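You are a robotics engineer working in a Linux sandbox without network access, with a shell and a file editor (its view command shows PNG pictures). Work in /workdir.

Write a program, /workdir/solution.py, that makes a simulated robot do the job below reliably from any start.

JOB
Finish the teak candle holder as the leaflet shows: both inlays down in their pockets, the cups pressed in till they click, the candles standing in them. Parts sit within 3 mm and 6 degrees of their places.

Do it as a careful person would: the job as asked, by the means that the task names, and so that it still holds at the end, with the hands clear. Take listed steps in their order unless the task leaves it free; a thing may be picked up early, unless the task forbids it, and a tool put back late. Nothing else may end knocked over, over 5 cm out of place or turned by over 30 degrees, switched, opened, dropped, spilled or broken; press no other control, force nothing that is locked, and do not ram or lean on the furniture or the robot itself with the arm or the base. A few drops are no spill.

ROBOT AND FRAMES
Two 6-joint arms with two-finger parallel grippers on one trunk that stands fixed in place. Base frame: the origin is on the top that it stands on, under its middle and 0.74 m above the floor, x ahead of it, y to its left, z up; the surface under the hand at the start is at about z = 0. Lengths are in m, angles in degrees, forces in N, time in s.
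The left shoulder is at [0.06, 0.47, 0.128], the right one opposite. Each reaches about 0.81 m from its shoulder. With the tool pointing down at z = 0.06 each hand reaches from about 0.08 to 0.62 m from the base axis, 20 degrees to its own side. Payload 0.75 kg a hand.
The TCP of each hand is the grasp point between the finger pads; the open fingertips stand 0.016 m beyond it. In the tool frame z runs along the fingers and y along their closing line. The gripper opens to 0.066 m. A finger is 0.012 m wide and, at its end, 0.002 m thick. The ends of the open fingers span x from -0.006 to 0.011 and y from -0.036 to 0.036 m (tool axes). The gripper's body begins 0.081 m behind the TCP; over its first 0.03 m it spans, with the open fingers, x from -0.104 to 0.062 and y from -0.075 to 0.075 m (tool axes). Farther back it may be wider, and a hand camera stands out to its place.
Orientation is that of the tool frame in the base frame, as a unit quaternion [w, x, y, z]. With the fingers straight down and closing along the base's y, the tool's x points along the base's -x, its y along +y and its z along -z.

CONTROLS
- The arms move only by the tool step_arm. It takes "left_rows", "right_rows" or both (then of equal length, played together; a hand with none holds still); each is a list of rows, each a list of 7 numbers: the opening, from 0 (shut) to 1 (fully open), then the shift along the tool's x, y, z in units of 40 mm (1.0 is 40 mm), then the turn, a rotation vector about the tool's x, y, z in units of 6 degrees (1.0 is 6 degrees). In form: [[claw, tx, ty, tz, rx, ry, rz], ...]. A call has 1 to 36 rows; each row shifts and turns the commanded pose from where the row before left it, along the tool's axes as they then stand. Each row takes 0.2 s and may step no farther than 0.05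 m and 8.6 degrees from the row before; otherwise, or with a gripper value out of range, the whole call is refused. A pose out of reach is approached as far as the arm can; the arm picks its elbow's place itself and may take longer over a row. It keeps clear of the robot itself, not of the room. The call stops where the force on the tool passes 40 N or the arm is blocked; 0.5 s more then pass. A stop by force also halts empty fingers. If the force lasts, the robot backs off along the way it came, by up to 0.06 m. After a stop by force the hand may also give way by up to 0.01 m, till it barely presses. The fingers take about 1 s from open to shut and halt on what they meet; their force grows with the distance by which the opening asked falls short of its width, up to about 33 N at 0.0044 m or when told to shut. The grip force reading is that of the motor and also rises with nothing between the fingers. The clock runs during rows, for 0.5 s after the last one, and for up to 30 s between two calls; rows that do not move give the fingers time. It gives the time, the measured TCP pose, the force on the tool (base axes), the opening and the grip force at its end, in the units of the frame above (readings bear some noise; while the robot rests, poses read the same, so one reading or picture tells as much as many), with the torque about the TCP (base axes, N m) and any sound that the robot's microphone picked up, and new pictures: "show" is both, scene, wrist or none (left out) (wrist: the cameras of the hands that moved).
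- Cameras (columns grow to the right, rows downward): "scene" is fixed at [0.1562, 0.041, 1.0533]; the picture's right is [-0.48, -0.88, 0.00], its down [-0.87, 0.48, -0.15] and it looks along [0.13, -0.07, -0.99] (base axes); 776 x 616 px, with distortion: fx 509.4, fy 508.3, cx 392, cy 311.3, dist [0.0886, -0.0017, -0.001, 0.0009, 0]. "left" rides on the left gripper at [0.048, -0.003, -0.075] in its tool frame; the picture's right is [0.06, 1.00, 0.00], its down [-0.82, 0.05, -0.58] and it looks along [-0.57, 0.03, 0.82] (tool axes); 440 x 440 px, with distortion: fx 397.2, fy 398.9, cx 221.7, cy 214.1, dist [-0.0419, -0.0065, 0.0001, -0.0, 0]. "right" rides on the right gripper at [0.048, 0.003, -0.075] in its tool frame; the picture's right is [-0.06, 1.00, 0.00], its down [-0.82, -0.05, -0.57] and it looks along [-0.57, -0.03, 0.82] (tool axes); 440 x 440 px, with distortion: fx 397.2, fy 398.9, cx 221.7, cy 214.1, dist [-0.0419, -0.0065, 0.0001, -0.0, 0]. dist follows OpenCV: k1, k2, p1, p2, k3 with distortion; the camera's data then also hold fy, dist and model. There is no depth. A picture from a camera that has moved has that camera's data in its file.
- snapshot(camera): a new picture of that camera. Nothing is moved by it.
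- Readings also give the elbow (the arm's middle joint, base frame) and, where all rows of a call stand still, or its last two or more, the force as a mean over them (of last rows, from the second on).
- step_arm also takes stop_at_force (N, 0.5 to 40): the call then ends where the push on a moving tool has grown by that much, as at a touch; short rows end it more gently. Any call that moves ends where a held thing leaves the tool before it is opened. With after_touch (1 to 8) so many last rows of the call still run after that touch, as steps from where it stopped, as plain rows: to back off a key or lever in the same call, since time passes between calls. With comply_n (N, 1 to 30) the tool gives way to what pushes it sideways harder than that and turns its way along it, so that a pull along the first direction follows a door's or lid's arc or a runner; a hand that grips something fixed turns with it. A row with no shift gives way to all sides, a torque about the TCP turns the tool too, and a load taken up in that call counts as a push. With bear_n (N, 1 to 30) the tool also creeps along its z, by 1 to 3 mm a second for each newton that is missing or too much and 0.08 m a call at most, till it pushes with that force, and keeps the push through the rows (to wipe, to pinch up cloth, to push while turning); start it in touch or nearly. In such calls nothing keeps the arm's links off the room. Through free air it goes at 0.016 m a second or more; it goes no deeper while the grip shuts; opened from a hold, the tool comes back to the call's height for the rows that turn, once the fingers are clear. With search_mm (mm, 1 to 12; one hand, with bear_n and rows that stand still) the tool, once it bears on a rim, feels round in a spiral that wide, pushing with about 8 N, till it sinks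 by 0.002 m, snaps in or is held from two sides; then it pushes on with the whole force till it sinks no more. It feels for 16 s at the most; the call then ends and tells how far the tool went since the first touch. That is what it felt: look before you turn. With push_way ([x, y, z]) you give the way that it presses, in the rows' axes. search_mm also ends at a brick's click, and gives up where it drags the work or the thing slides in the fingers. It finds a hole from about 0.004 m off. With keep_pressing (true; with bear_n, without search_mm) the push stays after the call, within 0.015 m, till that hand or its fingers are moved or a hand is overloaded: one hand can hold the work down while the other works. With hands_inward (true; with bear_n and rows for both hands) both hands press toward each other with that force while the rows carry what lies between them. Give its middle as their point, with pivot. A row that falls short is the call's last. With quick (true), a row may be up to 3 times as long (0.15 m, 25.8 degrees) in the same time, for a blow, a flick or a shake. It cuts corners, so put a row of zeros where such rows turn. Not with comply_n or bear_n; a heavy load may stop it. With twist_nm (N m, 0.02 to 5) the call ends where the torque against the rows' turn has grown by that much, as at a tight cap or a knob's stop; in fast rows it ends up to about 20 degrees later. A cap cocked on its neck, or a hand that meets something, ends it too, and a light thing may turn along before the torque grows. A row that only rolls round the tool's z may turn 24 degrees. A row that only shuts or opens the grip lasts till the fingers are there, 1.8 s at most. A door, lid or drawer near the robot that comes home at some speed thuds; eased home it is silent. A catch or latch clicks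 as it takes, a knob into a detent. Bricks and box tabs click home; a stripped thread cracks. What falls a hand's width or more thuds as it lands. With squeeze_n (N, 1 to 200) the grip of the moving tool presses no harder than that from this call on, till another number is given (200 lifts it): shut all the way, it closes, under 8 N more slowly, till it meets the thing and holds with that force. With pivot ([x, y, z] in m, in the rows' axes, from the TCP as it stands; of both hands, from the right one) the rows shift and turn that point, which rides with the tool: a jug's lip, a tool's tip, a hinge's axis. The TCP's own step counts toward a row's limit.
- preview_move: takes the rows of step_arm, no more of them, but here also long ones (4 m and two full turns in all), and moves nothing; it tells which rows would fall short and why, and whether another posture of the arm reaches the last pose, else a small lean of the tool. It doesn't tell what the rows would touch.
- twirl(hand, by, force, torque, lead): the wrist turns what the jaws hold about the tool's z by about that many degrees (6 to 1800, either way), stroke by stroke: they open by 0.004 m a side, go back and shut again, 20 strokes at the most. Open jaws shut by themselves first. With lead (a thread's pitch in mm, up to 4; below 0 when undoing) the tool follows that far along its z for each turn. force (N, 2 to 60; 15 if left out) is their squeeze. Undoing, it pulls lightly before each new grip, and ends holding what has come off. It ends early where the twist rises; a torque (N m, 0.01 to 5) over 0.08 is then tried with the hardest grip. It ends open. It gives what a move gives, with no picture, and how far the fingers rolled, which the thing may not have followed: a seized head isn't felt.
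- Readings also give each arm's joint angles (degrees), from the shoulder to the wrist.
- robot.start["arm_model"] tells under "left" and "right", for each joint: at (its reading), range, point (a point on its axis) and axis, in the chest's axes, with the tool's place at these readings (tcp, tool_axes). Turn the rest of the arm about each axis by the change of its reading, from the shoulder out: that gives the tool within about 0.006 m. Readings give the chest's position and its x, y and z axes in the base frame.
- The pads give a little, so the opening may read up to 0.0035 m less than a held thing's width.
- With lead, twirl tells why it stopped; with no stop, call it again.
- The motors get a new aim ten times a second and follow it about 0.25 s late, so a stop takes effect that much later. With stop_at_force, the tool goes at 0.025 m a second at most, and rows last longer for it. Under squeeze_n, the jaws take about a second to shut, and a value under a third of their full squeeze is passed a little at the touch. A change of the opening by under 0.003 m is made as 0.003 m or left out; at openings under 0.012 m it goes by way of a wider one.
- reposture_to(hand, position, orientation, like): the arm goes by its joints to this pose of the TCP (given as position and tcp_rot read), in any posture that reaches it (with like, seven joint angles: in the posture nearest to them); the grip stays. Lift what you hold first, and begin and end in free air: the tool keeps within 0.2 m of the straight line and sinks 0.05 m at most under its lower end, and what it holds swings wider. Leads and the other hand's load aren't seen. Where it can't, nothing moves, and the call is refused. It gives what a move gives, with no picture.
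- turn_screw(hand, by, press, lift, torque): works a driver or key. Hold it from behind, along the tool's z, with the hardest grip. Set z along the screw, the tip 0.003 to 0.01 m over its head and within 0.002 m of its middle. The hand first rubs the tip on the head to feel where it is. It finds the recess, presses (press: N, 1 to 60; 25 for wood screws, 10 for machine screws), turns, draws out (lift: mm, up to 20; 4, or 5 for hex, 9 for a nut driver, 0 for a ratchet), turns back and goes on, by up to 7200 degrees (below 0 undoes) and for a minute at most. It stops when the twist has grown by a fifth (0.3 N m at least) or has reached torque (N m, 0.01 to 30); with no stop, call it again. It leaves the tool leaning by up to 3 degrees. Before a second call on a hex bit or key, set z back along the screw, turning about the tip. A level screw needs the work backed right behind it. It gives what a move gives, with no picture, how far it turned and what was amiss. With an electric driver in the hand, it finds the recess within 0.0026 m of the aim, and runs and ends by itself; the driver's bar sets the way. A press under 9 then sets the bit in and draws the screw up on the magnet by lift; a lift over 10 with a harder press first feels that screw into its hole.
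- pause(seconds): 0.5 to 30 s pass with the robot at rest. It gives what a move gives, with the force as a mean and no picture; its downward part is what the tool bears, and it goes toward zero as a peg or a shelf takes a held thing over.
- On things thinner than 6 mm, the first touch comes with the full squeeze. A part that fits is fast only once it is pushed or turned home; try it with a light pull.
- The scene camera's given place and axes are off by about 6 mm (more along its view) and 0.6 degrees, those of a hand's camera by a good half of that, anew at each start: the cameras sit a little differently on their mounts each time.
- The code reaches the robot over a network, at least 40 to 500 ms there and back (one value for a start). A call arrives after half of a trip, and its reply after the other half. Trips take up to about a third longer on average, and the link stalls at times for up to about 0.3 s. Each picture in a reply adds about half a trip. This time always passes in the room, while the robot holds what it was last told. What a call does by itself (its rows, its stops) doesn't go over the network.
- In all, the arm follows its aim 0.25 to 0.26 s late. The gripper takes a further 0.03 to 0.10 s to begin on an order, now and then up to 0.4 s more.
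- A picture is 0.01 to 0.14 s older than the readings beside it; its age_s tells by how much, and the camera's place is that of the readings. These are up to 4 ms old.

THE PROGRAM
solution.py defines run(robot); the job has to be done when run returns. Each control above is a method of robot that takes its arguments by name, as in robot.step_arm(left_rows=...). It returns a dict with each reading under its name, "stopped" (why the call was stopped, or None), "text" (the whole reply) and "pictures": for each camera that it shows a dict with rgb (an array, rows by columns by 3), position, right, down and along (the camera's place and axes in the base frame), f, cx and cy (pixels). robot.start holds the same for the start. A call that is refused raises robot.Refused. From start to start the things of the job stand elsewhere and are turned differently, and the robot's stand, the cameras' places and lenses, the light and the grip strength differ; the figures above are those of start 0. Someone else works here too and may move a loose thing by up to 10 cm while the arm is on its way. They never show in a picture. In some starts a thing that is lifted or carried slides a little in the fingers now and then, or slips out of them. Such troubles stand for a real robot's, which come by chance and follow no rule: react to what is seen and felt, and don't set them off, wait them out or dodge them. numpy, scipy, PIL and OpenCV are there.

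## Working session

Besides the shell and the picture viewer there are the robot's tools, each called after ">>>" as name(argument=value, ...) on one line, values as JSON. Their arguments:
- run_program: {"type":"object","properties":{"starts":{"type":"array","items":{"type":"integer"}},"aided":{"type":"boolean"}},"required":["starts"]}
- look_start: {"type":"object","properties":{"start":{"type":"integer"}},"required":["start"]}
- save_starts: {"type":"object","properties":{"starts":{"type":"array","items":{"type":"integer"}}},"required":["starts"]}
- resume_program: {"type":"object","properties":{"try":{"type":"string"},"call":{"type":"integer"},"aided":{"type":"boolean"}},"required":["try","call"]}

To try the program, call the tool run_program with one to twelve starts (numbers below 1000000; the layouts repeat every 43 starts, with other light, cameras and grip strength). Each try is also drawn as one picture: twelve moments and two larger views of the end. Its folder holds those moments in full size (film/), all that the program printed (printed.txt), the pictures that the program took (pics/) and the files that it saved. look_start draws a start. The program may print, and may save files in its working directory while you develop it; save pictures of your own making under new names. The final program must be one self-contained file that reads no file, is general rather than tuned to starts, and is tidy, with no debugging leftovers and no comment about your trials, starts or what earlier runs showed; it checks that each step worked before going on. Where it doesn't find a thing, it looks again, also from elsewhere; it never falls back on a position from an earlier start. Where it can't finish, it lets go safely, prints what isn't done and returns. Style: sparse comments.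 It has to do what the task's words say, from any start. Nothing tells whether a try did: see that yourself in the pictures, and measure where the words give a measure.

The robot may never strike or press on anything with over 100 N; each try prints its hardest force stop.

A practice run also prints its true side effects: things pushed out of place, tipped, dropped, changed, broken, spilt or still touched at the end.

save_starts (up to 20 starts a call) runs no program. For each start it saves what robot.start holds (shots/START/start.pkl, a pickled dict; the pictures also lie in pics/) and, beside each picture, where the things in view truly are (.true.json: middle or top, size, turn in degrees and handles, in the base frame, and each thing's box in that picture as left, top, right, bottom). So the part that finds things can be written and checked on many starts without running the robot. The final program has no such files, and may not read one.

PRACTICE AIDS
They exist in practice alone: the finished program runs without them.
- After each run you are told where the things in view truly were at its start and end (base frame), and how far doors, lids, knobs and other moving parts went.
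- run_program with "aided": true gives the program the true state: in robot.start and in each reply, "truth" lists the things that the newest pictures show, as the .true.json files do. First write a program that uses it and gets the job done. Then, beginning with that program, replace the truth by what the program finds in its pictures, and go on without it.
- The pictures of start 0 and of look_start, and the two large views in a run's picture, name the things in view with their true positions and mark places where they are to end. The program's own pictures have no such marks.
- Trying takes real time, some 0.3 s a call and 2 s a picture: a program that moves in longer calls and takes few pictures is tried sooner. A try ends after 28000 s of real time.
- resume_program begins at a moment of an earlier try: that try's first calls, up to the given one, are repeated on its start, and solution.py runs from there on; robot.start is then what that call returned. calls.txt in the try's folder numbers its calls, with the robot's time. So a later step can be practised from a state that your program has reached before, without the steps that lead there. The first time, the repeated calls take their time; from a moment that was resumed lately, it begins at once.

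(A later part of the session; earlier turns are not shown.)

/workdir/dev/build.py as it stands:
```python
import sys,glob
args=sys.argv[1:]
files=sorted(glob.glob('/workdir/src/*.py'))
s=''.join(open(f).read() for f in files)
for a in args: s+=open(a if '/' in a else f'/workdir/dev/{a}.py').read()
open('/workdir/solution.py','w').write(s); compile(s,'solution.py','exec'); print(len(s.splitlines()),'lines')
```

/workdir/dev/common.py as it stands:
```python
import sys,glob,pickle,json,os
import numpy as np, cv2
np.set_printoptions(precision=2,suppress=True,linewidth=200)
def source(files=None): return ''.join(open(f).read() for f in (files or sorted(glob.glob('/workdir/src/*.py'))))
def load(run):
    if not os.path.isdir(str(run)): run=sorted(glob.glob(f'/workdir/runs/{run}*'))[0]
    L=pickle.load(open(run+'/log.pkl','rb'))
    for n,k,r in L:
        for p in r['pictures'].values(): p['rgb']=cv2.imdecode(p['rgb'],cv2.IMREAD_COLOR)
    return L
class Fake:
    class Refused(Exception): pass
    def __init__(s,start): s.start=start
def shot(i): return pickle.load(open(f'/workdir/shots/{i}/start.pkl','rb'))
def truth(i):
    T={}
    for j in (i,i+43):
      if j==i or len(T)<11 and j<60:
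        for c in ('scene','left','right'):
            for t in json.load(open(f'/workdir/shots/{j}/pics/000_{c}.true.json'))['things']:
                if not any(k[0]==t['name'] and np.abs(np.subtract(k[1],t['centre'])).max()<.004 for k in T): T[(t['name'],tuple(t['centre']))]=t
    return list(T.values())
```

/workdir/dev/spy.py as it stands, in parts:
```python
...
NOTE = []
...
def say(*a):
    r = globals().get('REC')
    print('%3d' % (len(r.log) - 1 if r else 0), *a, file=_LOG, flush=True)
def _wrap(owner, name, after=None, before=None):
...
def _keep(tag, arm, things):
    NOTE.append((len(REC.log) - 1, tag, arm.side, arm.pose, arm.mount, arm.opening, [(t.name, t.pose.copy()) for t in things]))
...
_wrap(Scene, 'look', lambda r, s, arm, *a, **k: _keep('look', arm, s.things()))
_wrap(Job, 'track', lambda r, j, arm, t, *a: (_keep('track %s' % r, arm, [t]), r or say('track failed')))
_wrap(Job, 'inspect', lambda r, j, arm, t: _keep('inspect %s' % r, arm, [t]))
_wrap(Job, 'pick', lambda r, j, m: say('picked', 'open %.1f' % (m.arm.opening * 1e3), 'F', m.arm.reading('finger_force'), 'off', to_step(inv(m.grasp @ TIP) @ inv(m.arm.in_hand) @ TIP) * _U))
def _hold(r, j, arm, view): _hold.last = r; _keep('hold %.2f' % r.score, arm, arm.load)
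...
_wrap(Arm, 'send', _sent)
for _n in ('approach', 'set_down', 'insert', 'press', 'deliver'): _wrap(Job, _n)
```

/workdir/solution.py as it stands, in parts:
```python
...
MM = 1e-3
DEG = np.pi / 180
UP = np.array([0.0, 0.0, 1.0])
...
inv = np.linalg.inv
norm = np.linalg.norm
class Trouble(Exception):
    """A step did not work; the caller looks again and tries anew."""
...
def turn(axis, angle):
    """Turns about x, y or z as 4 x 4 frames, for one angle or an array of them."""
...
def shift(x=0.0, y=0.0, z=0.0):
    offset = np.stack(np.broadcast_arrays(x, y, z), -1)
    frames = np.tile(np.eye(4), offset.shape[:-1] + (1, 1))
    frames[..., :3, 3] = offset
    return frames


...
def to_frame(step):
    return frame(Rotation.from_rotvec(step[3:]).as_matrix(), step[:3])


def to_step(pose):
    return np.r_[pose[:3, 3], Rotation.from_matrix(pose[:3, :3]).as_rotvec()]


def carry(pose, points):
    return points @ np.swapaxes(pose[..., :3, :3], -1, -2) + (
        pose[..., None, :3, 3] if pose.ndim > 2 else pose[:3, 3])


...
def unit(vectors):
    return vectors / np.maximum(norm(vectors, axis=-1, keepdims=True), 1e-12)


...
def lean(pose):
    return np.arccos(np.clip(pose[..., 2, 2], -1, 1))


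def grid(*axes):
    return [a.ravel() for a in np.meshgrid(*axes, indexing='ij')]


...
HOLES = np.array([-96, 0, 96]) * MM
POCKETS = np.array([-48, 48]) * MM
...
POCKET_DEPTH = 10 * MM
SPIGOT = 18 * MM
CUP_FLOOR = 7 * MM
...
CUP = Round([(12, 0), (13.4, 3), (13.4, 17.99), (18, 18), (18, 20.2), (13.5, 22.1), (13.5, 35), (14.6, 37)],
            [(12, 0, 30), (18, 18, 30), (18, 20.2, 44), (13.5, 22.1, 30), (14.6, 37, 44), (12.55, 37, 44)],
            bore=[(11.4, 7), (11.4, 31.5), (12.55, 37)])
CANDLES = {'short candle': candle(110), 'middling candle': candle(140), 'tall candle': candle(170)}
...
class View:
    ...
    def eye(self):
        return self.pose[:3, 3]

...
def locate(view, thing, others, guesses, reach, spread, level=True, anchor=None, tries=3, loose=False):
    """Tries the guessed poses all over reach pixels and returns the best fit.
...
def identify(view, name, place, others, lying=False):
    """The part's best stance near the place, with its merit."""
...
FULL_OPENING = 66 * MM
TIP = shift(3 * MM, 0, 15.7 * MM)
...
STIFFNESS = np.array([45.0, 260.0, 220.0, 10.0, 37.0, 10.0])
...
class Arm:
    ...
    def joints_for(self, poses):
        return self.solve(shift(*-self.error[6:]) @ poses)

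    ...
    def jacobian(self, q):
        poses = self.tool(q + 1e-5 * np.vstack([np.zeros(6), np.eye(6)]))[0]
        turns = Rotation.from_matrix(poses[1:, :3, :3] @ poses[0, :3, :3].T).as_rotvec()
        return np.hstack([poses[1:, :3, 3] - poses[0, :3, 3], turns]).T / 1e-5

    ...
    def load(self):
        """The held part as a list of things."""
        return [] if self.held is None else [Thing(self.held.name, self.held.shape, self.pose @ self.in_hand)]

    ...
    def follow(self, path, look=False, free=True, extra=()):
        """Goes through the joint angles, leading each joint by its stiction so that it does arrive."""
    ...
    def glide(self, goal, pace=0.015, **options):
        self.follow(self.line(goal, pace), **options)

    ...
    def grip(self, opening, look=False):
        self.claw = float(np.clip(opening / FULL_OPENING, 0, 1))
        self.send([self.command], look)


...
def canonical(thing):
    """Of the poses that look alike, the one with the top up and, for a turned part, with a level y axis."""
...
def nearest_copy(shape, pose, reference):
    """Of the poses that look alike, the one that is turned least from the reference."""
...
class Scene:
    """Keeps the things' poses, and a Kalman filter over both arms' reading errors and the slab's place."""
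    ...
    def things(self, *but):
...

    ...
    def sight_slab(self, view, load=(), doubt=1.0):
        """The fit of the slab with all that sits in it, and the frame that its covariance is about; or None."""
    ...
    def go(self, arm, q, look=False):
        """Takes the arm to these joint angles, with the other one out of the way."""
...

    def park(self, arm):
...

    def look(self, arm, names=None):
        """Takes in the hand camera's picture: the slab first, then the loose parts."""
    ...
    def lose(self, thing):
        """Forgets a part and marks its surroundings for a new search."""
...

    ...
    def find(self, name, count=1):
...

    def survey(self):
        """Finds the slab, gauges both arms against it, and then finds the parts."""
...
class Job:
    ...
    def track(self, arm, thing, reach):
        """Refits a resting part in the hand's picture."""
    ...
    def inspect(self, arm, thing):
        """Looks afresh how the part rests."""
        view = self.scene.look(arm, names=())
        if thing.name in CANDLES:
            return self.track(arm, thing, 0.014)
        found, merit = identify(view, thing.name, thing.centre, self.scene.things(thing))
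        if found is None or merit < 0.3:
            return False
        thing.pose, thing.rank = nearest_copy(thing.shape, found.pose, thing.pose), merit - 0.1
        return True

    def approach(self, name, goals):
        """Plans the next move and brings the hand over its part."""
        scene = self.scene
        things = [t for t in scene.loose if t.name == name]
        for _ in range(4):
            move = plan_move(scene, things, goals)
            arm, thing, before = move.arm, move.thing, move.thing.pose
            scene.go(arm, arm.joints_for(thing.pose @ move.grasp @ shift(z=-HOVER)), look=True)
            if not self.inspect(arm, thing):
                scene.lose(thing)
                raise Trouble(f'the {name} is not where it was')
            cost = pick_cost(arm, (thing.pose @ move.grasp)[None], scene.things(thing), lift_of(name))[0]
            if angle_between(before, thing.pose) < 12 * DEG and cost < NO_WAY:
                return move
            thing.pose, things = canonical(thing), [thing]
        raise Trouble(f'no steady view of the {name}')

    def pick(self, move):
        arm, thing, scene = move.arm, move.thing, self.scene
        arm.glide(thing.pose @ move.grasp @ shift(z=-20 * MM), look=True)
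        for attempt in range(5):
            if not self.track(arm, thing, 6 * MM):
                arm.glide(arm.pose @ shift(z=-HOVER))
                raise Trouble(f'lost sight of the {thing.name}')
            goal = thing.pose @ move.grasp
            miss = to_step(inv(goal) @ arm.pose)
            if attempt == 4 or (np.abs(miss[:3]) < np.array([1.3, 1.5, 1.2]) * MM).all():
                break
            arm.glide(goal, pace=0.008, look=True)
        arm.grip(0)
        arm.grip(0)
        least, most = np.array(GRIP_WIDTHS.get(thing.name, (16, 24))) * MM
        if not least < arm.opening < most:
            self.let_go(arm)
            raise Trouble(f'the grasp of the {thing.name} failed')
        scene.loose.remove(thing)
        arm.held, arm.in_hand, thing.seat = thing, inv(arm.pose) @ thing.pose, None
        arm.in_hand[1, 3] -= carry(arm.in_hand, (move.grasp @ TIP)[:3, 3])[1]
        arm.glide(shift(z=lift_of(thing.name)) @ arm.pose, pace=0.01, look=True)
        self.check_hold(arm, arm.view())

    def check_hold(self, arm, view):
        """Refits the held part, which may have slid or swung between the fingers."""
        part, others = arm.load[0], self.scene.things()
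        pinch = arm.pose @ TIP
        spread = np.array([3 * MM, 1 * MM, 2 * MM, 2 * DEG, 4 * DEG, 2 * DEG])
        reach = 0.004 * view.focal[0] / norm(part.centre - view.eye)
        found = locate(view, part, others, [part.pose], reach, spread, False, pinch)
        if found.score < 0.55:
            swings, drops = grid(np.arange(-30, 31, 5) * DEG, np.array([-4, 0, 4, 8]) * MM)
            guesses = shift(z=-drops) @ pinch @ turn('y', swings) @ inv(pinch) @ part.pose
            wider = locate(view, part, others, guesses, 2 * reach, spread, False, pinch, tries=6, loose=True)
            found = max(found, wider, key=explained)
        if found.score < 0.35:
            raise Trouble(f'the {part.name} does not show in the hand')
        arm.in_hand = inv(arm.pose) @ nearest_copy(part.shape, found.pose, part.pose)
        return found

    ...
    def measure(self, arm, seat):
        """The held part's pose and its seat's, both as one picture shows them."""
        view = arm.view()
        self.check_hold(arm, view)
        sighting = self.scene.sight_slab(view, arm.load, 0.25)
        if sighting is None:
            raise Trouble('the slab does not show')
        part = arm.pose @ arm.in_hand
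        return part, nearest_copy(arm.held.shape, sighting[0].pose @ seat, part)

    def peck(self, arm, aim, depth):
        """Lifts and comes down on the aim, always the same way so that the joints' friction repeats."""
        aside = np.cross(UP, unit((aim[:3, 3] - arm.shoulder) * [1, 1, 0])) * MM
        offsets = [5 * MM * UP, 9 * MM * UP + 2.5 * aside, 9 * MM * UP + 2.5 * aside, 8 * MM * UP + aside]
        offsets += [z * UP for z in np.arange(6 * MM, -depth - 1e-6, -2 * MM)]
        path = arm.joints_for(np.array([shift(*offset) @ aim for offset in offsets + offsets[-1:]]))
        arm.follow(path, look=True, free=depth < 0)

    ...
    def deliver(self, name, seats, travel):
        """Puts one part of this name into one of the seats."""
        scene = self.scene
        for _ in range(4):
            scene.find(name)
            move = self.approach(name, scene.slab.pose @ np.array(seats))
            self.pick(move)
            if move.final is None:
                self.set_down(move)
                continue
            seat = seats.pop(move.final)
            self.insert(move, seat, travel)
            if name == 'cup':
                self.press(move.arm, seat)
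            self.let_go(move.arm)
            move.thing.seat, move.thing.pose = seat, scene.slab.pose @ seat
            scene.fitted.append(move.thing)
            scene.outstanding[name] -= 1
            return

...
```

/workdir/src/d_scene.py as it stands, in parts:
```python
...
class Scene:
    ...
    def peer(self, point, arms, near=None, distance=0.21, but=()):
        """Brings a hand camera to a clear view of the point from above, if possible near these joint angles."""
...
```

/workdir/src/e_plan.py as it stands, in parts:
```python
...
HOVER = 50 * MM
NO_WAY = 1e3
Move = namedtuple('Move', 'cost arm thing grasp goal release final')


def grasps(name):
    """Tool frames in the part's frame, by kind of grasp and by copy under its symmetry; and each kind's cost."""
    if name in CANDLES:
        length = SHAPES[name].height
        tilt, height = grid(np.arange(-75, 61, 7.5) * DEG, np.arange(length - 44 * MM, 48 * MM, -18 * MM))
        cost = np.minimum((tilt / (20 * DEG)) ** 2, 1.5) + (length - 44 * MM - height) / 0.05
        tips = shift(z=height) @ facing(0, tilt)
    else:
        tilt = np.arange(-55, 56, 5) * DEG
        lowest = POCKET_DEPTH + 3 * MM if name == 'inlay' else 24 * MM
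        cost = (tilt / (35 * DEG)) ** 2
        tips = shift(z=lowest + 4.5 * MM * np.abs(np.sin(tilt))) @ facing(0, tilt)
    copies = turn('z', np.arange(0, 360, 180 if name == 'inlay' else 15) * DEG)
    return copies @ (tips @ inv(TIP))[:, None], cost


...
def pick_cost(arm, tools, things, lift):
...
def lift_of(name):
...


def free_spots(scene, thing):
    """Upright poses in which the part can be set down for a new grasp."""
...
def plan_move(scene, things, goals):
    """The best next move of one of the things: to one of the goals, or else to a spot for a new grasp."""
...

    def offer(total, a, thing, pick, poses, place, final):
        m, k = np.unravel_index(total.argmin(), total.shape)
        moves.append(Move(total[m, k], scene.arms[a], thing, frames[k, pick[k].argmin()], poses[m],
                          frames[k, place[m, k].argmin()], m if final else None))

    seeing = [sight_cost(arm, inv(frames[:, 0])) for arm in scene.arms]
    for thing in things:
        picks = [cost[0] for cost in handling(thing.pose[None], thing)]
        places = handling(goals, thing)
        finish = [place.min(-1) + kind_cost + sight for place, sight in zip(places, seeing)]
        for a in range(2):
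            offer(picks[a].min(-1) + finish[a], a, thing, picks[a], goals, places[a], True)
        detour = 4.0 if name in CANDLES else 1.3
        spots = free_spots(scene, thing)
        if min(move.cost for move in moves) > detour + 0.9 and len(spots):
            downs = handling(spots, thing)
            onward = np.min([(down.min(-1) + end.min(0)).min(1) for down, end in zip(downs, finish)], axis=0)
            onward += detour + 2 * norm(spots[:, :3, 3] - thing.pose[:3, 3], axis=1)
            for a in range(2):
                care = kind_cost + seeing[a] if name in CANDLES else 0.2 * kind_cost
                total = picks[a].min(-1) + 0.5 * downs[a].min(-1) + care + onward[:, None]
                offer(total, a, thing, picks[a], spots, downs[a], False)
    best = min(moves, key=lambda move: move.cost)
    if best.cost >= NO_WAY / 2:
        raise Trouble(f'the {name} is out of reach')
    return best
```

```bash
cd /workdir && python3 - <<'E'
def sub(f,a,b,n=1):
    s=open(f).read(); assert s.count(a)>=1,(f,a); open(f,'w').write(s.replace(a,b) if n==0 else s.replace(a,b,n))
sub('src/e_plan.py',"Move = namedtuple('Move', 'cost arm thing grasp goal release final')","Move = namedtuple('Move', 'cost arm thing grasp goal final')")
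sub('src/e_plan.py','''    copies = turn('z', np.arange(0, 360, 180 if name == 'inlay' else 15) * DEG)
    return copies @ (tips @ inv(TIP))[:, None], cost
''','''    return spins(name) @ (tips @ inv(TIP))[:, None], cost
''')
sub('src/e_plan.py','''def grasps(name):''','''def spins(name):
    return turn('z', np.arange(0, 360, 180 if name == 'inlay' else 15) * DEG)


def grasps(name):''')
sub('src/e_plan.py','''    def offer(total, a, thing, pick, poses, place, final):
        m, k = np.unravel_index(total.argmin(), total.shape)
        moves.append(Move(total[m, k], scene.arms[a], thing, frames[k, pick[k].argmin()], poses[m],
                          frames[k, place[m, k].argmin()], m if final else None))
''','''    def offer(total, a, thing, pick, poses, final):
        m, k = np.unravel_index(total.argmin(), total.shape)
        moves.append(Move(total[m, k], scene.arms[a], thing, frames[k, pick[k].argmin()], poses[m],
                          m if final else None))
''')
sub('src/e_plan.py',"picks[a], goals, places[a], True)","picks[a], goals, True)")
sub('src/e_plan.py',"picks[a], spots, downs[a], False)","picks[a], spots, False)")
s=open('src/e_plan.py').read()
s+='''

def plan_release(scene, arm, goals):
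    """Of the goals and their look-alikes, the one that suits the way the part is held."""
    poses = (goals[:, None] @ spins(arm.held.name)).reshape(-1, 4, 4)
    cost = pick_cost(arm, poses @ inv(arm.in_hand), scene.things(), lift_of(arm.held.name))
    if not (cost < NO_WAY).any():
        raise Trouble(f'the {arm.held.name} cannot be placed as it is held')
    return poses[cost.argmin()]
'''
open('src/e_plan.py','w').write(s)
E
cat > src/f_task.py <<'E'


# ---------------------------------------------------------------- the job

GRIP_WIDTHS = {'inlay': (43, 50), 'cup': (22, 31), 'candle': (16, 24)}
DEPTHS = {'inlay': POCKET_DEPTH, 'cup': SPIGOT, 'candle': CUP.height - CUP_FLOOR}


def family(name):
    return name.split()[-1]


def angle_between(a, b):
    return norm(to_step(inv(a) @ b)[3:])


def grips(arm, name):
    least, most = GRIP_WIDTHS[family(name)]
    return least * MM < arm.opening < most * MM


class Job:
    def __init__(self, robot):
        self.scene = Scene(robot)

    # ---- picking up

    def inspect(self, arm, thing, names=None):
        """Looks afresh how the part rests."""
        scene = self.scene
        view = scene.look(arm, names)
        if thing.name in CANDLES:
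            pose = scene.track(view, thing, 0.016)
        else:
            found, merit = identify(view, thing.name, thing.centre, scene.things(thing))
            pose = nearest_copy(thing.shape, found.pose, thing.pose) if found and merit > 0.3 else None
        if pose is None or thing not in scene.loose:
            scene.lose(thing)
            raise Trouble(f'the {thing.name} is not where it was')
        thing.pose, thing.rank = pose, 1.0

    def examine(self, thing, arms, near=None):
        arm = self.scene.peer(thing.centre, arms, near, 0.19 + thing.shape.span, [thing])
        self.inspect(arm, thing)
        thing.pose = canonical(thing)

    def approach(self, name, goals):
        """Plans the next move and brings the hand over its part."""
        scene = self.scene
        for thing in [t for t in scene.loose if t.name == name]:
            if thing in scene.loose and thing.rank < 1 and lean(thing.pose) > 10 * DEG:
                self.examine(thing, scene.arms)
        move = plan_move(scene, [t for t in scene.loose if t.name == name], goals)
        arm, thing = move.arm, move.thing
        self.examine(thing, [arm], arm.joints_for(thing.pose @ move.grasp))
        for _ in range(3):
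            move = plan_move(scene, [thing], goals)
            arm, before = move.arm, thing.pose
            scene.go(arm, arm.joints_for(thing.pose @ move.grasp @ shift(z=-HOVER)), look=True)
            self.inspect(arm, thing, names=())
            cost = pick_cost(arm, (thing.pose @ move.grasp)[None], scene.things(thing), lift_of(name))[0]
            if angle_between(before, thing.pose) < 12 * DEG and cost < NO_WAY:
                return move
            thing.pose = canonical(thing)
        raise Trouble(f'no steady view of the {name}')

    def pick(self, move):
        arm, thing, scene = move.arm, move.thing, self.scene
        arm.glide(thing.pose @ move.grasp @ shift(z=-20 * MM), look=True)
        for attempt in range(5):
            pose = scene.track(arm.view(), thing, 6 * MM)
            if pose is None:
                self.let_go(arm)
                raise Trouble(f'lost sight of the {thing.name}')
            thing.pose = pose
            miss = to_step(inv(pose @ move.grasp) @ arm.pose)
            if attempt == 4 or (np.abs(miss[:3]) < np.array([1.3, 1.5, 1.2]) * MM).all():
                break
            arm.glide(pose @ move.grasp, pace=0.008, look=True)
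        arm.grip(0)
        arm.grip(0)
        if not grips(arm, thing.name):
            self.let_go(arm)
            raise Trouble(f'the grasp of the {thing.name} failed')
        scene.loose.remove(thing)
        arm.held, arm.in_hand, thing.seat = thing, inv(arm.pose) @ thing.pose, None
        arm.in_hand[1, 3] -= carry(arm.in_hand, (move.grasp @ TIP)[:3, 3])[1]
        arm.glide(shift(z=lift_of(thing.name)) @ arm.pose, pace=0.01, look=True)
        self.check_hold(arm, arm.view())

    def check_hold(self, arm, view):
        """Refits the held part, which may have slid or swung between the fingers."""
        part, others = arm.load[0], self.scene.things()
        if not grips(arm, part.name):
            raise Trouble(f'the {part.name} has slipped from the fingers')
        pinch = arm.pose @ TIP
        spread = np.array([3 * MM, 1 * MM, 2 * MM, 2 * DEG, 4 * DEG, 2 * DEG])
        reach = 0.004 * view.focal[0] / norm(part.centre - view.eye)
        found = locate(view, part, others, [part.pose], reach, spread, False, pinch)
        if found.score < 0.55:
            swings, drops = grid(np.arange(-30, 31, 5) * DEG, np.array([-4, 0, 4, 8]) * MM)
            guesses = shift(z=-drops) @ pinch @ turn('y', swings) @ inv(pinch) @ part.pose
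            wider = locate(view, part, others, guesses, 2 * reach, spread, False, pinch, tries=6, loose=True)
            found = max(found, wider, key=explained)
        if found.score < 0.35:
            raise Trouble(f'the {part.name} does not show in the hand')
        arm.in_hand = inv(arm.pose) @ nearest_copy(part.shape, found.pose, part.pose)
        return found

    def let_go(self, arm):
        arm.grip(FULL_OPENING)
        arm.grip(FULL_OPENING)
        arm.held = None
        arm.glide(arm.pose @ shift(z=-HOVER), look=True)

    # ---- putting down

    def carry_to(self, arm, goals, height):
        goal = plan_release(self.scene, arm, goals)
        self.scene.go(arm, arm.joints_for(shift(z=height) @ goal @ inv(arm.in_hand)), look=True)
        self.check_hold(arm, arm.view())
        return goal

    def set_down(self, arm, goals):
        thing = arm.held
        goal = self.carry_to(arm, goals, 25 * MM)
        arm.glide(shift(z=5 * MM) @ goal @ inv(arm.in_hand), pace=0.008)
        arm.glide(shift(z=-2.5 * MM) @ goal @ inv(arm.in_hand), pace=0.003, free=False)
        thing.pose = goal
        self.scene.loose.append(thing)
        self.let_go(arm)

    def measure(self, arm, seat):
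        """The held part's pose and its seat's, both as one picture shows them."""
        view = arm.view()
        self.check_hold(arm, view)
        sighting = self.scene.sight_slab(view, arm.load, 0.25)
        if sighting is None:
            raise Trouble('the slab does not show')
        part = arm.pose @ arm.in_hand
        return part, nearest_copy(arm.held.shape, sighting[0].pose @ seat, part)

    def peck(self, arm, aim, depth):
        """Lifts and comes down on the aim, always the same way so that the joints' friction repeats."""
        aside = np.cross(UP, unit((aim[:3, 3] - arm.shoulder) * [1, 1, 0])) * MM
        offsets = [5 * MM * UP, 9 * MM * UP + 2.5 * aside, 9 * MM * UP + 2.5 * aside, 8 * MM * UP + aside]
        offsets += [z * UP for z in np.arange(6 * MM, -depth - 1e-6, -2 * MM)]
        path = arm.joints_for(np.array([shift(*offset) @ aim for offset in offsets + offsets[-1:]]))
        arm.follow(path, look=True, free=depth < 0)

    def insert(self, arm, seat):
        """Brings the held part's foot into the mouth of its seat, and down as far as it goes easily."""
        depth = DEPTHS[family(arm.held.name)]
        self.carry_to(arm, (self.scene.slab.pose @ seat)[None], depth + 24 * MM)
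        self.scene.look(arm, names=())
        part, home = self.measure(arm, seat)
        arm.glide(shift(z=depth + 8 * MM) @ home @ inv(arm.in_hand), pace=0.008, look=True)
        part, home = self.measure(arm, seat)
        self.peck(arm, shift(z=depth) @ home @ inv(arm.in_hand), -2 * MM)
        part, home = self.measure(arm, seat)
        aim = shift(z=depth) @ home @ inv(arm.in_hand)
        for attempt in range(10):
            self.peck(arm, aim, 6 * MM)
            part, home = self.measure(arm, seat)
            miss = to_step(inv(home) @ part)
            if miss[2] < depth - 3 * MM:
                break
            mouth = home @ shift(z=depth)
            aim = mouth @ to_frame(-0.8 * miss * [1, 1, 0, 1, 1, 1]) @ inv(mouth) @ aim
        else:
            raise Trouble(f'the {arm.held.name} does not go in')
        for attempt in range(4):
            arm.glide(shift(z=-miss[2] - 4 * MM) @ arm.pose, pace=0.003, look=True, free=False)
            part, home = self.measure(arm, seat)
            before, miss = miss, to_step(inv(home) @ part)
            if miss[2] < 1 * MM or before[2] - miss[2] < 0.5 * MM:
                break
        return miss

    def press(self, arm, seat):
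        for force in (10, 18, 25, 31):
            extra = arm.jacobian(arm.q)[:3].T @ (-force * UP) / STIFFNESS
            arm.follow([arm.q], look=True, free=False, extra=[extra * s for s in (0.5, 0.8, 1, 1)])
            clicked = 'click' in arm.reply['text']
            self.measure(arm, seat)
            if clicked:
                break
        arm.follow([arm.q], free=False)

    def fit_in(self, arm, seat):
        thing = arm.held
        self.insert(arm, seat)
        if thing.name == 'cup':
            self.press(arm, seat)
        thing.seat, thing.pose = seat, self.scene.slab.pose @ seat
        self.scene.fitted.append(thing)
        self.scene.outstanding[thing.name] -= 1
        self.let_go(arm)

    def recover(self):
        """Leaves both hands empty and open."""
        scene = self.scene
        for arm in scene.arms:
            thing = arm.held
            if thing is not None and grips(arm, thing.name):
                arm.glide(shift(z=lift_of(thing.name)) @ arm.pose, pace=0.008)
                self.set_down(arm, free_spots(scene, thing))
            elif thing is not None:
                thing.pose = arm.load[0].pose
                scene.lose(thing)
                self.let_go(arm)

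    def deliver(self, name, seats):
        """Puts one part of this name into one of the seats."""
        scene = self.scene
        for _ in range(6):
            try:
                self.recover()
                scene.find(name)
                move = self.approach(name, scene.slab.pose @ np.array(seats))
                self.pick(move)
                if move.final is None:
                    self.set_down(move.arm, move.goal[None])
                else:
                    self.fit_in(move.arm, seats[move.final])
                    return seats.pop(move.final)
            except Trouble as trouble:
                print(trouble)
        raise Trouble(f'the {name} is not in place')

    def run(self):
        scene = self.scene
        scene.survey()
        pockets = [shift(x, 0, -POCKET_DEPTH) for x in POCKETS]
        holes = [shift(x, 0, -SPIGOT) for x in HOLES]
        for _ in range(2):
            self.deliver('inlay', pockets)
        for _ in range(3):
            self.deliver('cup', holes)
        sockets = {name: shift(x, 0, CUP_FLOOR - SPIGOT) for name, x in zip(CANDLES, HOLES)}
        shoulder = carry(inv(scene.slab.pose), scene.arms[1].shoulder)
        for name in sorted(sockets, key=lambda n: -norm(sockets[n][:3, 3] - shoulder)):
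            self.deliver(name, [sockets[name]])
        for arm in scene.arms:
            scene.park(arm)


def run(robot):
    Job(robot).run()
E
python3 - <<'E'
s=open('/workdir/dev/spy.py').read()
a=s.index("_wrap(Job, 'track'"); b=s.index("_wrap(Job, 'pick'")
s=s[:a]+'''def _keepv(tag, view, things):
    side = [k for k in REC.log[-1][2]['pictures'] if k != 'scene']
    NOTE.append((len(REC.log) - 1, tag, side[0] if side else 'left', view.pose, np.eye(4), 0, things))
_wrap(Scene, 'track', lambda r, s, view, t, *a: (_keepv('track %s' % (r is not None), view, [(t.name, t.pose if r is None else r)]), r is None and say('track failed')))
_wrap(Job, 'inspect', lambda r, j, arm, t, *a, **k: (_keep('inspect', arm, [t]), say('inspect', t.name, t.centre * 1e3, 'lean %.0f' % (lean(t.pose) / DEG))))
_wrap(Scene, 'lose', lambda r, s, t: say('lose', t.name, t.centre * 1e3))
'''+s[b:]
s=s.replace("for _n in ('approach', 'set_down', 'insert', 'press', 'deliver'): _wrap(Job, _n)","for _n in ('approach', 'set_down', 'insert', 'press', 'deliver', 'recover'): _wrap(Job, _n)\n_wrap(Scene, 'find')\n_wrap(Job, 'fit_in', lambda r, j, arm, seat: say('FITTED', j.scene.fitted[-1].name, 't', arm.reply['t']))")
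open('/workdir/dev/spy.py','w').write(s)
E
python3 dev/build.py spy shim && python3 -m pyflakes solution.py 2>/dev/null | head
```

```text
1674 lines
```

>>> run_program(starts=[0,14,30,5], aided=true)

```text
start 0: the program ran to its end; ended at 283 s after 56 calls; force stops 0; side effects: none; picture: runs/010_start0/film.png
truly, at the start (base frame, m): teak slab middle [0.333, -0.075, 0.054], turned -88.0 degrees; butterfly inlay middle [0.391, 0.223, 0.021], turned -140.0 degrees; butterfly inlay middle [0.234, 0.199, 0.021], turned 41.0 degrees; short candle middle [0.362, -0.344, 0.064], turned -88.0 degrees; middling candle middle [0.364, -0.409, 0.079], turned -88.0 degrees; tall candle middle [0.36, -0.279, 0.094], turned -88.0 degrees; brass candle cup middle [0.442, -0.003, 0.028], turned -58.0 degrees; brass candle cup middle [0.194, 0.03, 0.028], turned -95.0 degrees; brass candle cup middle [0.355, 0.296, 0.028], turned 46.0 degrees; candle work board middle [0.353, -0.074, 0.017], turned -88.0 degrees; candle holder leaflet middle [0.661, -0.09, 0.133], turned -92.0 degrees
truly, at the end (base frame, m): teak slab middle [0.333, -0.075, 0.054], turned -88.0 degrees; butterfly inlay middle [0.332, -0.027, 0.099], turned 92.0 degrees; butterfly inlay middle [0.234, 0.199, 0.021], turned 41.0 degrees; short candle middle [0.362, -0.344, 0.064], turned -88.0 degrees; middling candle middle [0.364, -0.409, 0.079], turned -88.0 degrees; tall candle middle [0.36, -0.279, 0.094], turned -88.0 degrees; brass candle cup middle [0.442, -0.003, 0.028], turned -58.0 degrees; brass candle cup middle [0.194, 0.03, 0.028], turned -95.0 degrees; candle work board middle [0.353, -0.074, 0.017], turned -88.0 degrees
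the inlay is not where it was
the inlay is not where it was
the inlay is not where it was
the inlay is not where it was
the inlay is not where it was
the inlay is not where it was
the inlay is not where it was
the inlay is not where it was
the inlay is not where it was
the inlay is not where it was
the inlay is not where it was
CRASH           ~^^^^^^^^^
  File "solution.py", line 1578, in deliver
    raise Trouble(f'the {name} is not in place')
<run_path>.Trouble: the inlay is not in place

wall 330 cpu 79 pics 50

start 14: the program ran to its end; ended at 304 s after 82 calls; force stops 0; side effects: none; picture: runs/010_start14/film.png
truly, at the start (base frame, m): teak slab middle [0.35, 0.062, 0.054], turned -165.0 degrees; butterfly inlay middle [0.388, 0.427, 0.02], turned 20.0 degrees; butterfly inlay middle [0.215, 0.275, 0.021], turned -115.0 degrees; short candle middle [0.367, -0.259, 0.064], turned -90.0 degrees; middling candle middle [0.368, -0.324, 0.079], turned -90.0 degrees; tall candle middle [0.367, -0.194, 0.094], turned -90.0 degrees; brass candle cup middle [0.344, 0.252, 0.028], turned 135.0 degrees; brass candle cup middle [0.447, 0.197, 0.028], turned 176.0 degrees; brass candle cup middle [0.413, 0.351, 0.028], turned -70.0 degrees; candle work board middle [0.367, 0.011, 0.017], turned -90.0 degrees; candle holder leaflet middle [0.652, 0.056, 0.133], turned -91.0 degrees
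truly, at the end (base frame, m): teak slab middle [0.35, 0.062, 0.054], turned -165.0 degrees; butterfly inlay middle [0.388, 0.427, 0.02], turned 20.0 degrees; butterfly inlay middle [0.396, 0.074, 0.099], turned 15.0 degrees; short candle middle [0.368, -0.26, 0.064], turned -90.0 degrees; middling candle middle [0.368, -0.325, 0.079], turned -90.0 degrees; tall candle middle [0.367, -0.195, 0.094], turned -90.0 degrees; brass candle cup middle [0.344, 0.252, 0.028], turned 135.0 degrees; brass candle cup middle [0.447, 0.197, 0.028], turned 176.0 degrees; brass candle cup middle [0.413, 0.351, 0.028], turned -70.0 degrees
the inlay cannot be placed as it is held
the inlay cannot be placed as it is held
the inlay is not where it was
the inlay is not where it was
the inlay is not where it was
the inlay is not where it was
the inlay is not where it was
the inlay is not where it was
CRASH           ~^^^^^^^^^
  File "solution.py", line 1578, in deliver
    raise Trouble(f'the {name} is not in place')
<run_path>.Trouble: the inlay is not in place

wall 392 cpu 93 pics 63

start 30: the program ran to its end; ended at 203 s after 52 calls; force stops 0; side effects: none; picture: runs/010_start30/film.png
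truly, at the start (base frame, m): teak slab middle [0.312, -0.01, 0.054], turned 74.0 degrees; butterfly inlay middle [0.491, 0.292, 0.021], turned -56.0 degrees; butterfly inlay middle [0.246, 0.366, 0.021], turned 29.0 degrees; short candle middle [0.376, -0.266, 0.064], turned -90.0 degrees; middling candle middle [0.376, -0.331, 0.079], turned -90.0 degrees; tall candle middle [0.377, -0.201, 0.094], turned -90.0 degrees; brass candle cup middle [0.267, 0.243, 0.028], turned 95.0 degrees; brass candle cup middle [0.464, 0.081, 0.028], turned -170.0 degrees; brass candle cup middle [0.464, 0.022, 0.028], turned 102.0 degrees; candle work board middle [0.378, 0.004, 0.017], turned -90.0 degrees; candle holder leaflet middle [0.662, 0.035, 0.133], turned -90.0 degrees
truly, at the end (base frame, m): teak slab middle [0.312, -0.011, 0.054], turned 74.0 degrees; butterfly inlay middle [0.325, 0.035, 0.099], turned -106.0 degrees; butterfly inlay middle [0.246, 0.366, 0.021], turned 29.0 degrees; short candle middle [0.376, -0.266, 0.064], turned -90.0 degrees; middling candle middle [0.376, -0.331, 0.079], turned -90.0 degrees; tall candle middle [0.377, -0.201, 0.094], turned -90.0 degrees; brass candle cup middle [0.267, 0.243, 0.028], turned 95.0 degrees; brass candle cup middle [0.464, 0.081, 0.028], turned -170.0 degrees; brass candle cup middle [0.464, 0.022, 0.028], turned 102.0 degrees; candle work board middle [0.378, 0.004, 0.017], turned -90.0 degrees
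the inlay is not where it was
the inlay is not where it was
the inlay is not where it was
the inlay is not where it was
the inlay is not where it was
the inlay is not where it was
CRASH           ~^^^^^^^^^
  File "solution.py", line 1578, in deliver
    raise Trouble(f'the {name} is not in place')
<run_path>.Trouble: the inlay is not in place

wall 271 cpu 69 pics 46

start 5: the program ran to its end; ended at 127 s after 34 calls; force stops 0; side effects: none; picture: runs/010_start5/film.png
truly, at the start (base frame, m): teak slab middle [0.303, -0.072, 0.054], turned -9.0 degrees; butterfly inlay middle [0.207, 0.206, 0.021], turned -170.0 degrees; butterfly inlay middle [0.281, 0.299, 0.021], turned -45.0 degrees; short candle middle [0.376, -0.294, 0.064], turned -88.0 degrees; middling candle middle [0.378, -0.358, 0.079], turned -88.0 degrees; tall candle middle [0.374, -0.229, 0.094], turned -88.0 degrees; brass candle cup middle [0.433, 0.263, 0.028], turned 105.0 degrees; brass candle cup middle [0.354, 0.275, 0.028], turned 49.0 degrees; brass candle cup middle [0.339, 0.116, 0.028], turned 10.0 degrees; candle work board middle [0.368, -0.024, 0.017], turned -88.0 degrees; candle holder leaflet middle [0.665, 0.003, 0.133], turned -90.0 degrees
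truly, at the end (base frame, m): teak slab middle [0.303, -0.072, 0.054], turned -9.0 degrees; butterfly inlay middle [0.207, 0.206, 0.021], turned -170.0 degrees; butterfly inlay middle [0.281, 0.299, 0.021], turned -45.0 degrees; short candle middle [0.376, -0.294, 0.064], turned -88.0 degrees; middling candle middle [0.378, -0.358, 0.079], turned -88.0 degrees; tall candle middle [0.374, -0.229, 0.094], turned -88.0 degrees; brass candle cup middle [0.433, 0.263, 0.028], turned 105.0 degrees; brass candle cup middle [0.354, 0.275, 0.028], turned 49.0 degrees; brass candle cup middle [0.339, 0.116, 0.028], turned 10.0 degrees; candle work board middle [0.368, -0.024, 0.017], turned -88.0 degrees
lost sight of the inlay
lost sight of the inlay
the inlay is not where it was
the inlay is not where it was
the inlay is not where it was
the inlay is not where it was
CRASH           ~^^^^^^^^^
  File "solution.py", line 1578, in deliver
    raise Trouble(f'the {name} is not in place')
<run_path>.Trouble: the inlay is not in place

wall 180 cpu 50 pics 29
```

```bash
cd /workdir && for s in 0 14 5; do echo "== $s"; grep -v '^ *File\|^    \|Traceback' runs/010_start$s/spy.txt | cut -c1-200 | head -50; done; python3 dev/notes.py 010_start0 8-40 tag=look w=5 k=0.8
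```

```text
== 0
 10 survey [330.5 -72.7] -88.1 [('cup', [440.0, -2.0], 1), ('cup', [190.0, 31.0], 1), ('inl', [241.0, 210.0], 2), ('tal', [358.0, -279.0], 1), ('sho', [370.0, -338.0], 2), ('mid', [373.0, -407.0], 0),
 10 plan inlay [391.2 227.6  17.3] lean 2 left tilt 10 final 0 cost 0.5
 11 inspect inlay [385.8 227.4  22.7] lean 1
 11 plan inlay [385.8 227.4  22.7] lean 1 left tilt 10 final 0 cost 0.5
 12 lose inlay [385.8 227.4  22.7]
 12 TROUBLE inspect the inlay is not where it was
 12 plan inlay [240.8 210.1  18.5] lean 2 left tilt 10 final 0 cost 0.5
 13 inspect inlay [227.3 202.1  22.6] lean 2
 13 plan inlay [227.3 202.1  22.6] lean 2 left tilt 10 final 0 cost 0.5
 14 lose inlay [227.3 202.1  22.6]
 14 TROUBLE inspect the inlay is not where it was
 15 plan inlay [384.1 227.4  22.6] lean 5 left tilt 10 final 0 cost 0.5
 16 inspect inlay [385.5 227.4  22.8] lean 1
 16 plan inlay [385.5 227.4  22.8] lean 1 left tilt 10 final 0 cost 0.5
 17 lose inlay [385.5 227.4  22.8]
 17 TROUBLE inspect the inlay is not where it was
 17 plan inlay [225.  202.3  18.4] lean 3 left tilt 10 final 0 cost 0.5
 18 inspect inlay [228.  202.1  23. ] lean 1
 18 plan inlay [228.  202.1  23. ] lean 1 left tilt 10 final 0 cost 0.5
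 19 lose inlay [228.  202.1  23. ]
 19 TROUBLE inspect the inlay is not where it was
 20 plan inlay [227.  201.4  20.3] lean 1 left tilt 10 final 0 cost 0.5
 21 inspect inlay [227.6 200.8  22.2] lean 2
 21 plan inlay [227.6 200.8  22.2] lean 2 left tilt 10 final 0 cost 0.5
 22 lose inlay [227.6 200.8  22.2]
 22 TROUBLE inspect the inlay is not where it was
 22 plan inlay [385.5 225.9  18.9] lean 1 left tilt 10 final 0 cost 0.6
 23 inspect inlay [385.  227.4  22. ] lean 1
 23 plan inlay [385.  227.4  22. ] lean 1 left tilt 10 final 0 cost 0.5
 24 inspect inlay [384.  222.6  30.3] lean 3
 29 picked open 46.8 F 32.6 off [ 1.3 -0.1 -0.4  0.8 -0.   0.5]
 30   miss [ 1.   5.4 35.8 -0.2 -0.4 -0.7] hold 0.83 slab 0.91/212 Fz 2.6 tip [ 1.7  0.1 15.5] 9.5
 31   miss [-1.4  2.3 15.5  0.   0.6  0.4] hold 0.85 slab 0.89/237 Fz 2.0 tip [ 1.8  0.1 15.5] 9.6
 32   miss [-0.4  0.3 14.2  0.2  0.2 -0.1] hold 0.86 slab 0.90/238 Fz 2.1 tip [ 1.8  0.1 15.5] 9.7
 33   miss [-0.4 -0.   7.6  0.3  0.5  0. ] hold 0.85 slab 0.88/236 Fz 1.9 tip [ 2.   0.1 15.5] 10.2
 34   miss [-0.1  0.4  0.4  0.4  0.4 -0.2] hold 0.88 slab 0.85/243 Fz 10.6 tip [ 2.   0.1 15.5] 10.3
 37 FITTED inlay t 151.7
 38 plan inlay [227.3 200.9  19.1] lean 1 left tilt 30 final 0 cost 1.9
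 39 inspect inlay [229.3 202.5  22.8] lean 1
 39 plan inlay [229.3 202.5  22.8] lean 1 left tilt 30 final 0 cost 1.9
 40 lose inlay [229.3 202.5  22.8]
 40 TROUBLE inspect the inlay is not where it was
 41 plan inlay [224.6 201.8  18.3] lean 2 left tilt 30 final 0 cost 1.9
 42 inspect inlay [229.4 202.7  22.7] lean 1
 42 plan inlay [229.4 202.7  22.7] lean 1 left tilt 30 final 0 cost 1.9
 43 lose inlay [229.4 202.7  22.7]
 43 TROUBLE inspect the inlay is not where it was
 44 plan inlay [228.9 199.5  18. ] lean 1 left tilt 30 final 0 cost 1.9
 45 inspect inlay [229.6 202.4  22.8] lean 1
 45 plan inlay [229.6 202.4  22.8] lean 1 left tilt 30 final 0 cost 1.9
== 14
 14 survey [350.6  65.4] -164.6 [('cup', [341.0, 251.0], 1), ('cup', [447.0, 195.0], 1), ('inl', [210.0, 279.0], 9), ('sho', [381.0, -238.0], 1), ('mid', [363.0, -311.0], 1), ('tal', [368.0, -195.0], 
 15 inspect inlay [379.7 434.6  20.3] lean 18
 15 plan inlay [209.6 278.7  20.2] lean 9 left tilt 0 final 0 cost 0.3
 16 inspect inlay [209.7 277.4  22.4] lean 1
 16 plan inlay [209.7 277.4  22.4] lean 1 left tilt 0 final 0 cost 0.3
 17 inspect inlay [212.4 280.4  30.5] lean 4
 24 picked open 46.8 F 33.1 off [ 2.2  0.1  1.5 -0.   0.7 -0.2]
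 24 TROUBLE insert the inlay cannot be placed as it is held
 31 plan inlay [235. 160.  21.] lean 0 left tilt 0 final 0 cost 0.1
 32 inspect inlay [237.  160.6  23.6] lean 2
 32 plan inlay [237.  160.6  23.6] lean 2 left tilt 0 final 0 cost 0.1
 33 inspect inlay [234.2 161.5  31.8] lean 3
 38 picked open 46.8 F 33.2 off [ 2.4 -0.   1.2 -0.2  0.4 -0.1]
 38 TROUBLE insert the inlay cannot be placed as it is held
 45 plan inlay [235. 160.  21.] lean 0 left tilt 0 final 0 cost 0.1
 46 inspect inlay [236.5 159.9  24.1] lean 2
 46 plan inlay [236.5 159.9  24.1] lean 2 left tilt 0 final 0 cost 0.2
 47 inspect inlay [232.8 161.3  32.4] lean 3
 53 picked open 46.8 F 32.9 off [-0.4 -0.  -0.2 -0.1 -0.3 -0.4]
 54   miss [ 1.   4.4 38.3  0.1 -2.2 -0.5] hold 0.67 slab 0.85/89 Fz 1.9 tip [ 0.9  0.1 14.5] 1.5
 55   miss [-0.7  0.1 12.3 -0.5  0.9 -0.2] hold 0.73 slab 0.85/101 Fz 0.6 tip [ 0.6  0.  15. ] 0.4
 56   miss [ 1.2 -0.8 13.3 -0.2 -0.1 -0.1] hold 0.73 slab 0.79/101 Fz -0.2 tip [ 0.6  0.  14.9] 0.2
 57   miss [ 1.1  1.9 12.3  0.6  0.3 -0.1] hold 0.73 slab 0.85/95 Fz 14.0 tip [ 0.6  0.  14.9] 0.2
 58   miss [-0.2  0.3  4.9 -0.5 -0.4  0.1] hold 0.77 slab 0.80/103 Fz 3.5 tip [ 0.6  0.  15. ] 0.4
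 59   miss [-0.1  0.3  0.4 -0.6 -0.6  0.1] hold 0.81 slab 0.82/105 Fz 10.1 tip [ 0.5  0.1 15.1] 0.4
 62 FITTED inlay t 204.2
 62 plan inlay [379.7 434.6  20.3] lean 18 left tilt 0 final 0 cost 0.7
 63 inspect inlay [379.9 432.7  19.9] lean 19
 63 plan inlay [379.9 432.7  19.9] lean 19 left tilt 0 final 0 cost 0.8
 64 lose inlay [379.9 432.7  19.9]
 64 TROUBLE inspect the inlay is not where it was
 66 lose inlay [380.  432.3  19.1]
 66 TROUBLE inspect the inlay is not where it was
 68 inspect inlay [379.8 432.8  19.5] lean 18
 68 plan inlay [379.8 432.8  19.5] lean 18 left tilt 0 final 0 cost 0.7
 69 inspect inlay [379.9 432.8  20. ] lean 18
 69 plan inlay [379.9 432.8  20. ] lean 18 left tilt 0 final 0 cost 0.7
 70 lose inlay [379.9 432.8  20. ]
 70 TROUBLE inspect the inlay is not where it was
 72 inspect inlay [379.8 433.2  19.2] lean 18
 72 plan inlay [379.8 433.2  19.2] lean 18 left tilt 0 final 0 cost 0.7
 73 inspect inlay [379.6 432.7  20.8] lean 19
 73 plan inlay [379.6 432.7  20.8] lean 19 left tilt 0 final 0 cost 0.8
 74 lose inlay [379.6 432.7  20.8]
 74 TROUBLE inspect the inlay is not where it was
 76 inspect inlay [380.1 434.4  18.6] lean 18
 76 plan inlay [380.1 434.4  18.6] lean 18 left tilt 0 final 0 cost 0.7
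 77 inspect inlay [379.4 433.2  19.7] lean 18
 77 plan inlay [379.4 433.2  19.7] lean 18 left tilt 0 final 0 cost 0.7
 78 lose inlay [379.4 433.2  19.7]
== 5
 11 survey [309.3 -70. ] -9.1 [('cup', [345.0, 119.0], 0), ('sho', [383.0, -294.0], 2), ('tal', [384.0, -230.0], 0), ('mid', [400.0, -375.0], 1), ('cup', [360.0, 275.0], 1), ('cup', [440.0, 263.0], 1)
 11 plan inlay [288.8 302.   19.1] lean 1 left tilt 15 final 0 cost 0.8
 12 inspect inlay [287.1 301.7  21.7] lean 1
 12 plan inlay [287.1 301.7  21.7] lean 1 left tilt 15 final 0 cost 0.8
 13 inspect inlay [281.6 304.3  30.9] lean 4
 16 track failed
 19 TROUBLE pick lost sight of the inlay
 19 plan inlay [283.1 303.3  25.5] lean 3 left tilt 15 final 0 cost 0.8
 20 inspect inlay [286.8 301.8  21.9] lean 1
 20 plan inlay [286.8 301.8  21.9] lean 1 left tilt 15 final 0 cost 0.8
 21 inspect inlay [280.7 304.8  32.5] lean 4
 22 track failed
 25 TROUBLE pick lost sight of the inlay
 25 plan inlay [280.7 304.8  32.5] lean 4 left tilt 15 final 0 cost 0.8
 26 inspect inlay [280.  306.9  42.3] lean 3
 26 plan inlay [280.  306.9  42.3] lean 3 left tilt 15 final 0 cost 0.7
 27 lose inlay [280.  306.9  42.3]
 27 TROUBLE inspect the inlay is not where it was
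 27 plan inlay [213.9 207.9  18.8] lean 1 left tilt 15 final 0 cost 1.0
 28 inspect inlay [214.8 208.7  22.2] lean 0
 28 plan inlay [214.8 208.7  22.2] lean 0 left tilt 15 final 0 cost 1.0
 29 lose inlay [214.8 208.7  22.2]
 29 TROUBLE inspect the inlay is not where it was
 29 plan inlay [292.2 304.7  19.4] lean 1 left tilt 15 final 0 cost 0.8
 30 inspect inlay [287.1 301.4  21.1] lean 1
 30 plan inlay [287.1 301.4  21.1] lean 1 left tilt 15 final 0 cost 0.8
 31 lose inlay [287.1 301.4  21.1]
 31 TROUBLE inspect the inlay is not where it was
 32 plan inlay [284.5 300.2  18.7] lean 2 left tilt 15 final 0 cost 0.9
 33 inspect inlay [286.7 302.6  22.7] lean 3
 33 plan inlay [286.7 302.6  22.7] lean 3 left tilt 15 final 0 cost 0.8
 34 lose inlay [286.7 302.6  22.7]
 34 TROUBLE inspect the inlay is not where it was
 34 TROUBLE deliver the inlay is not in place
<run_path>.Trouble: the inlay is not in place
```

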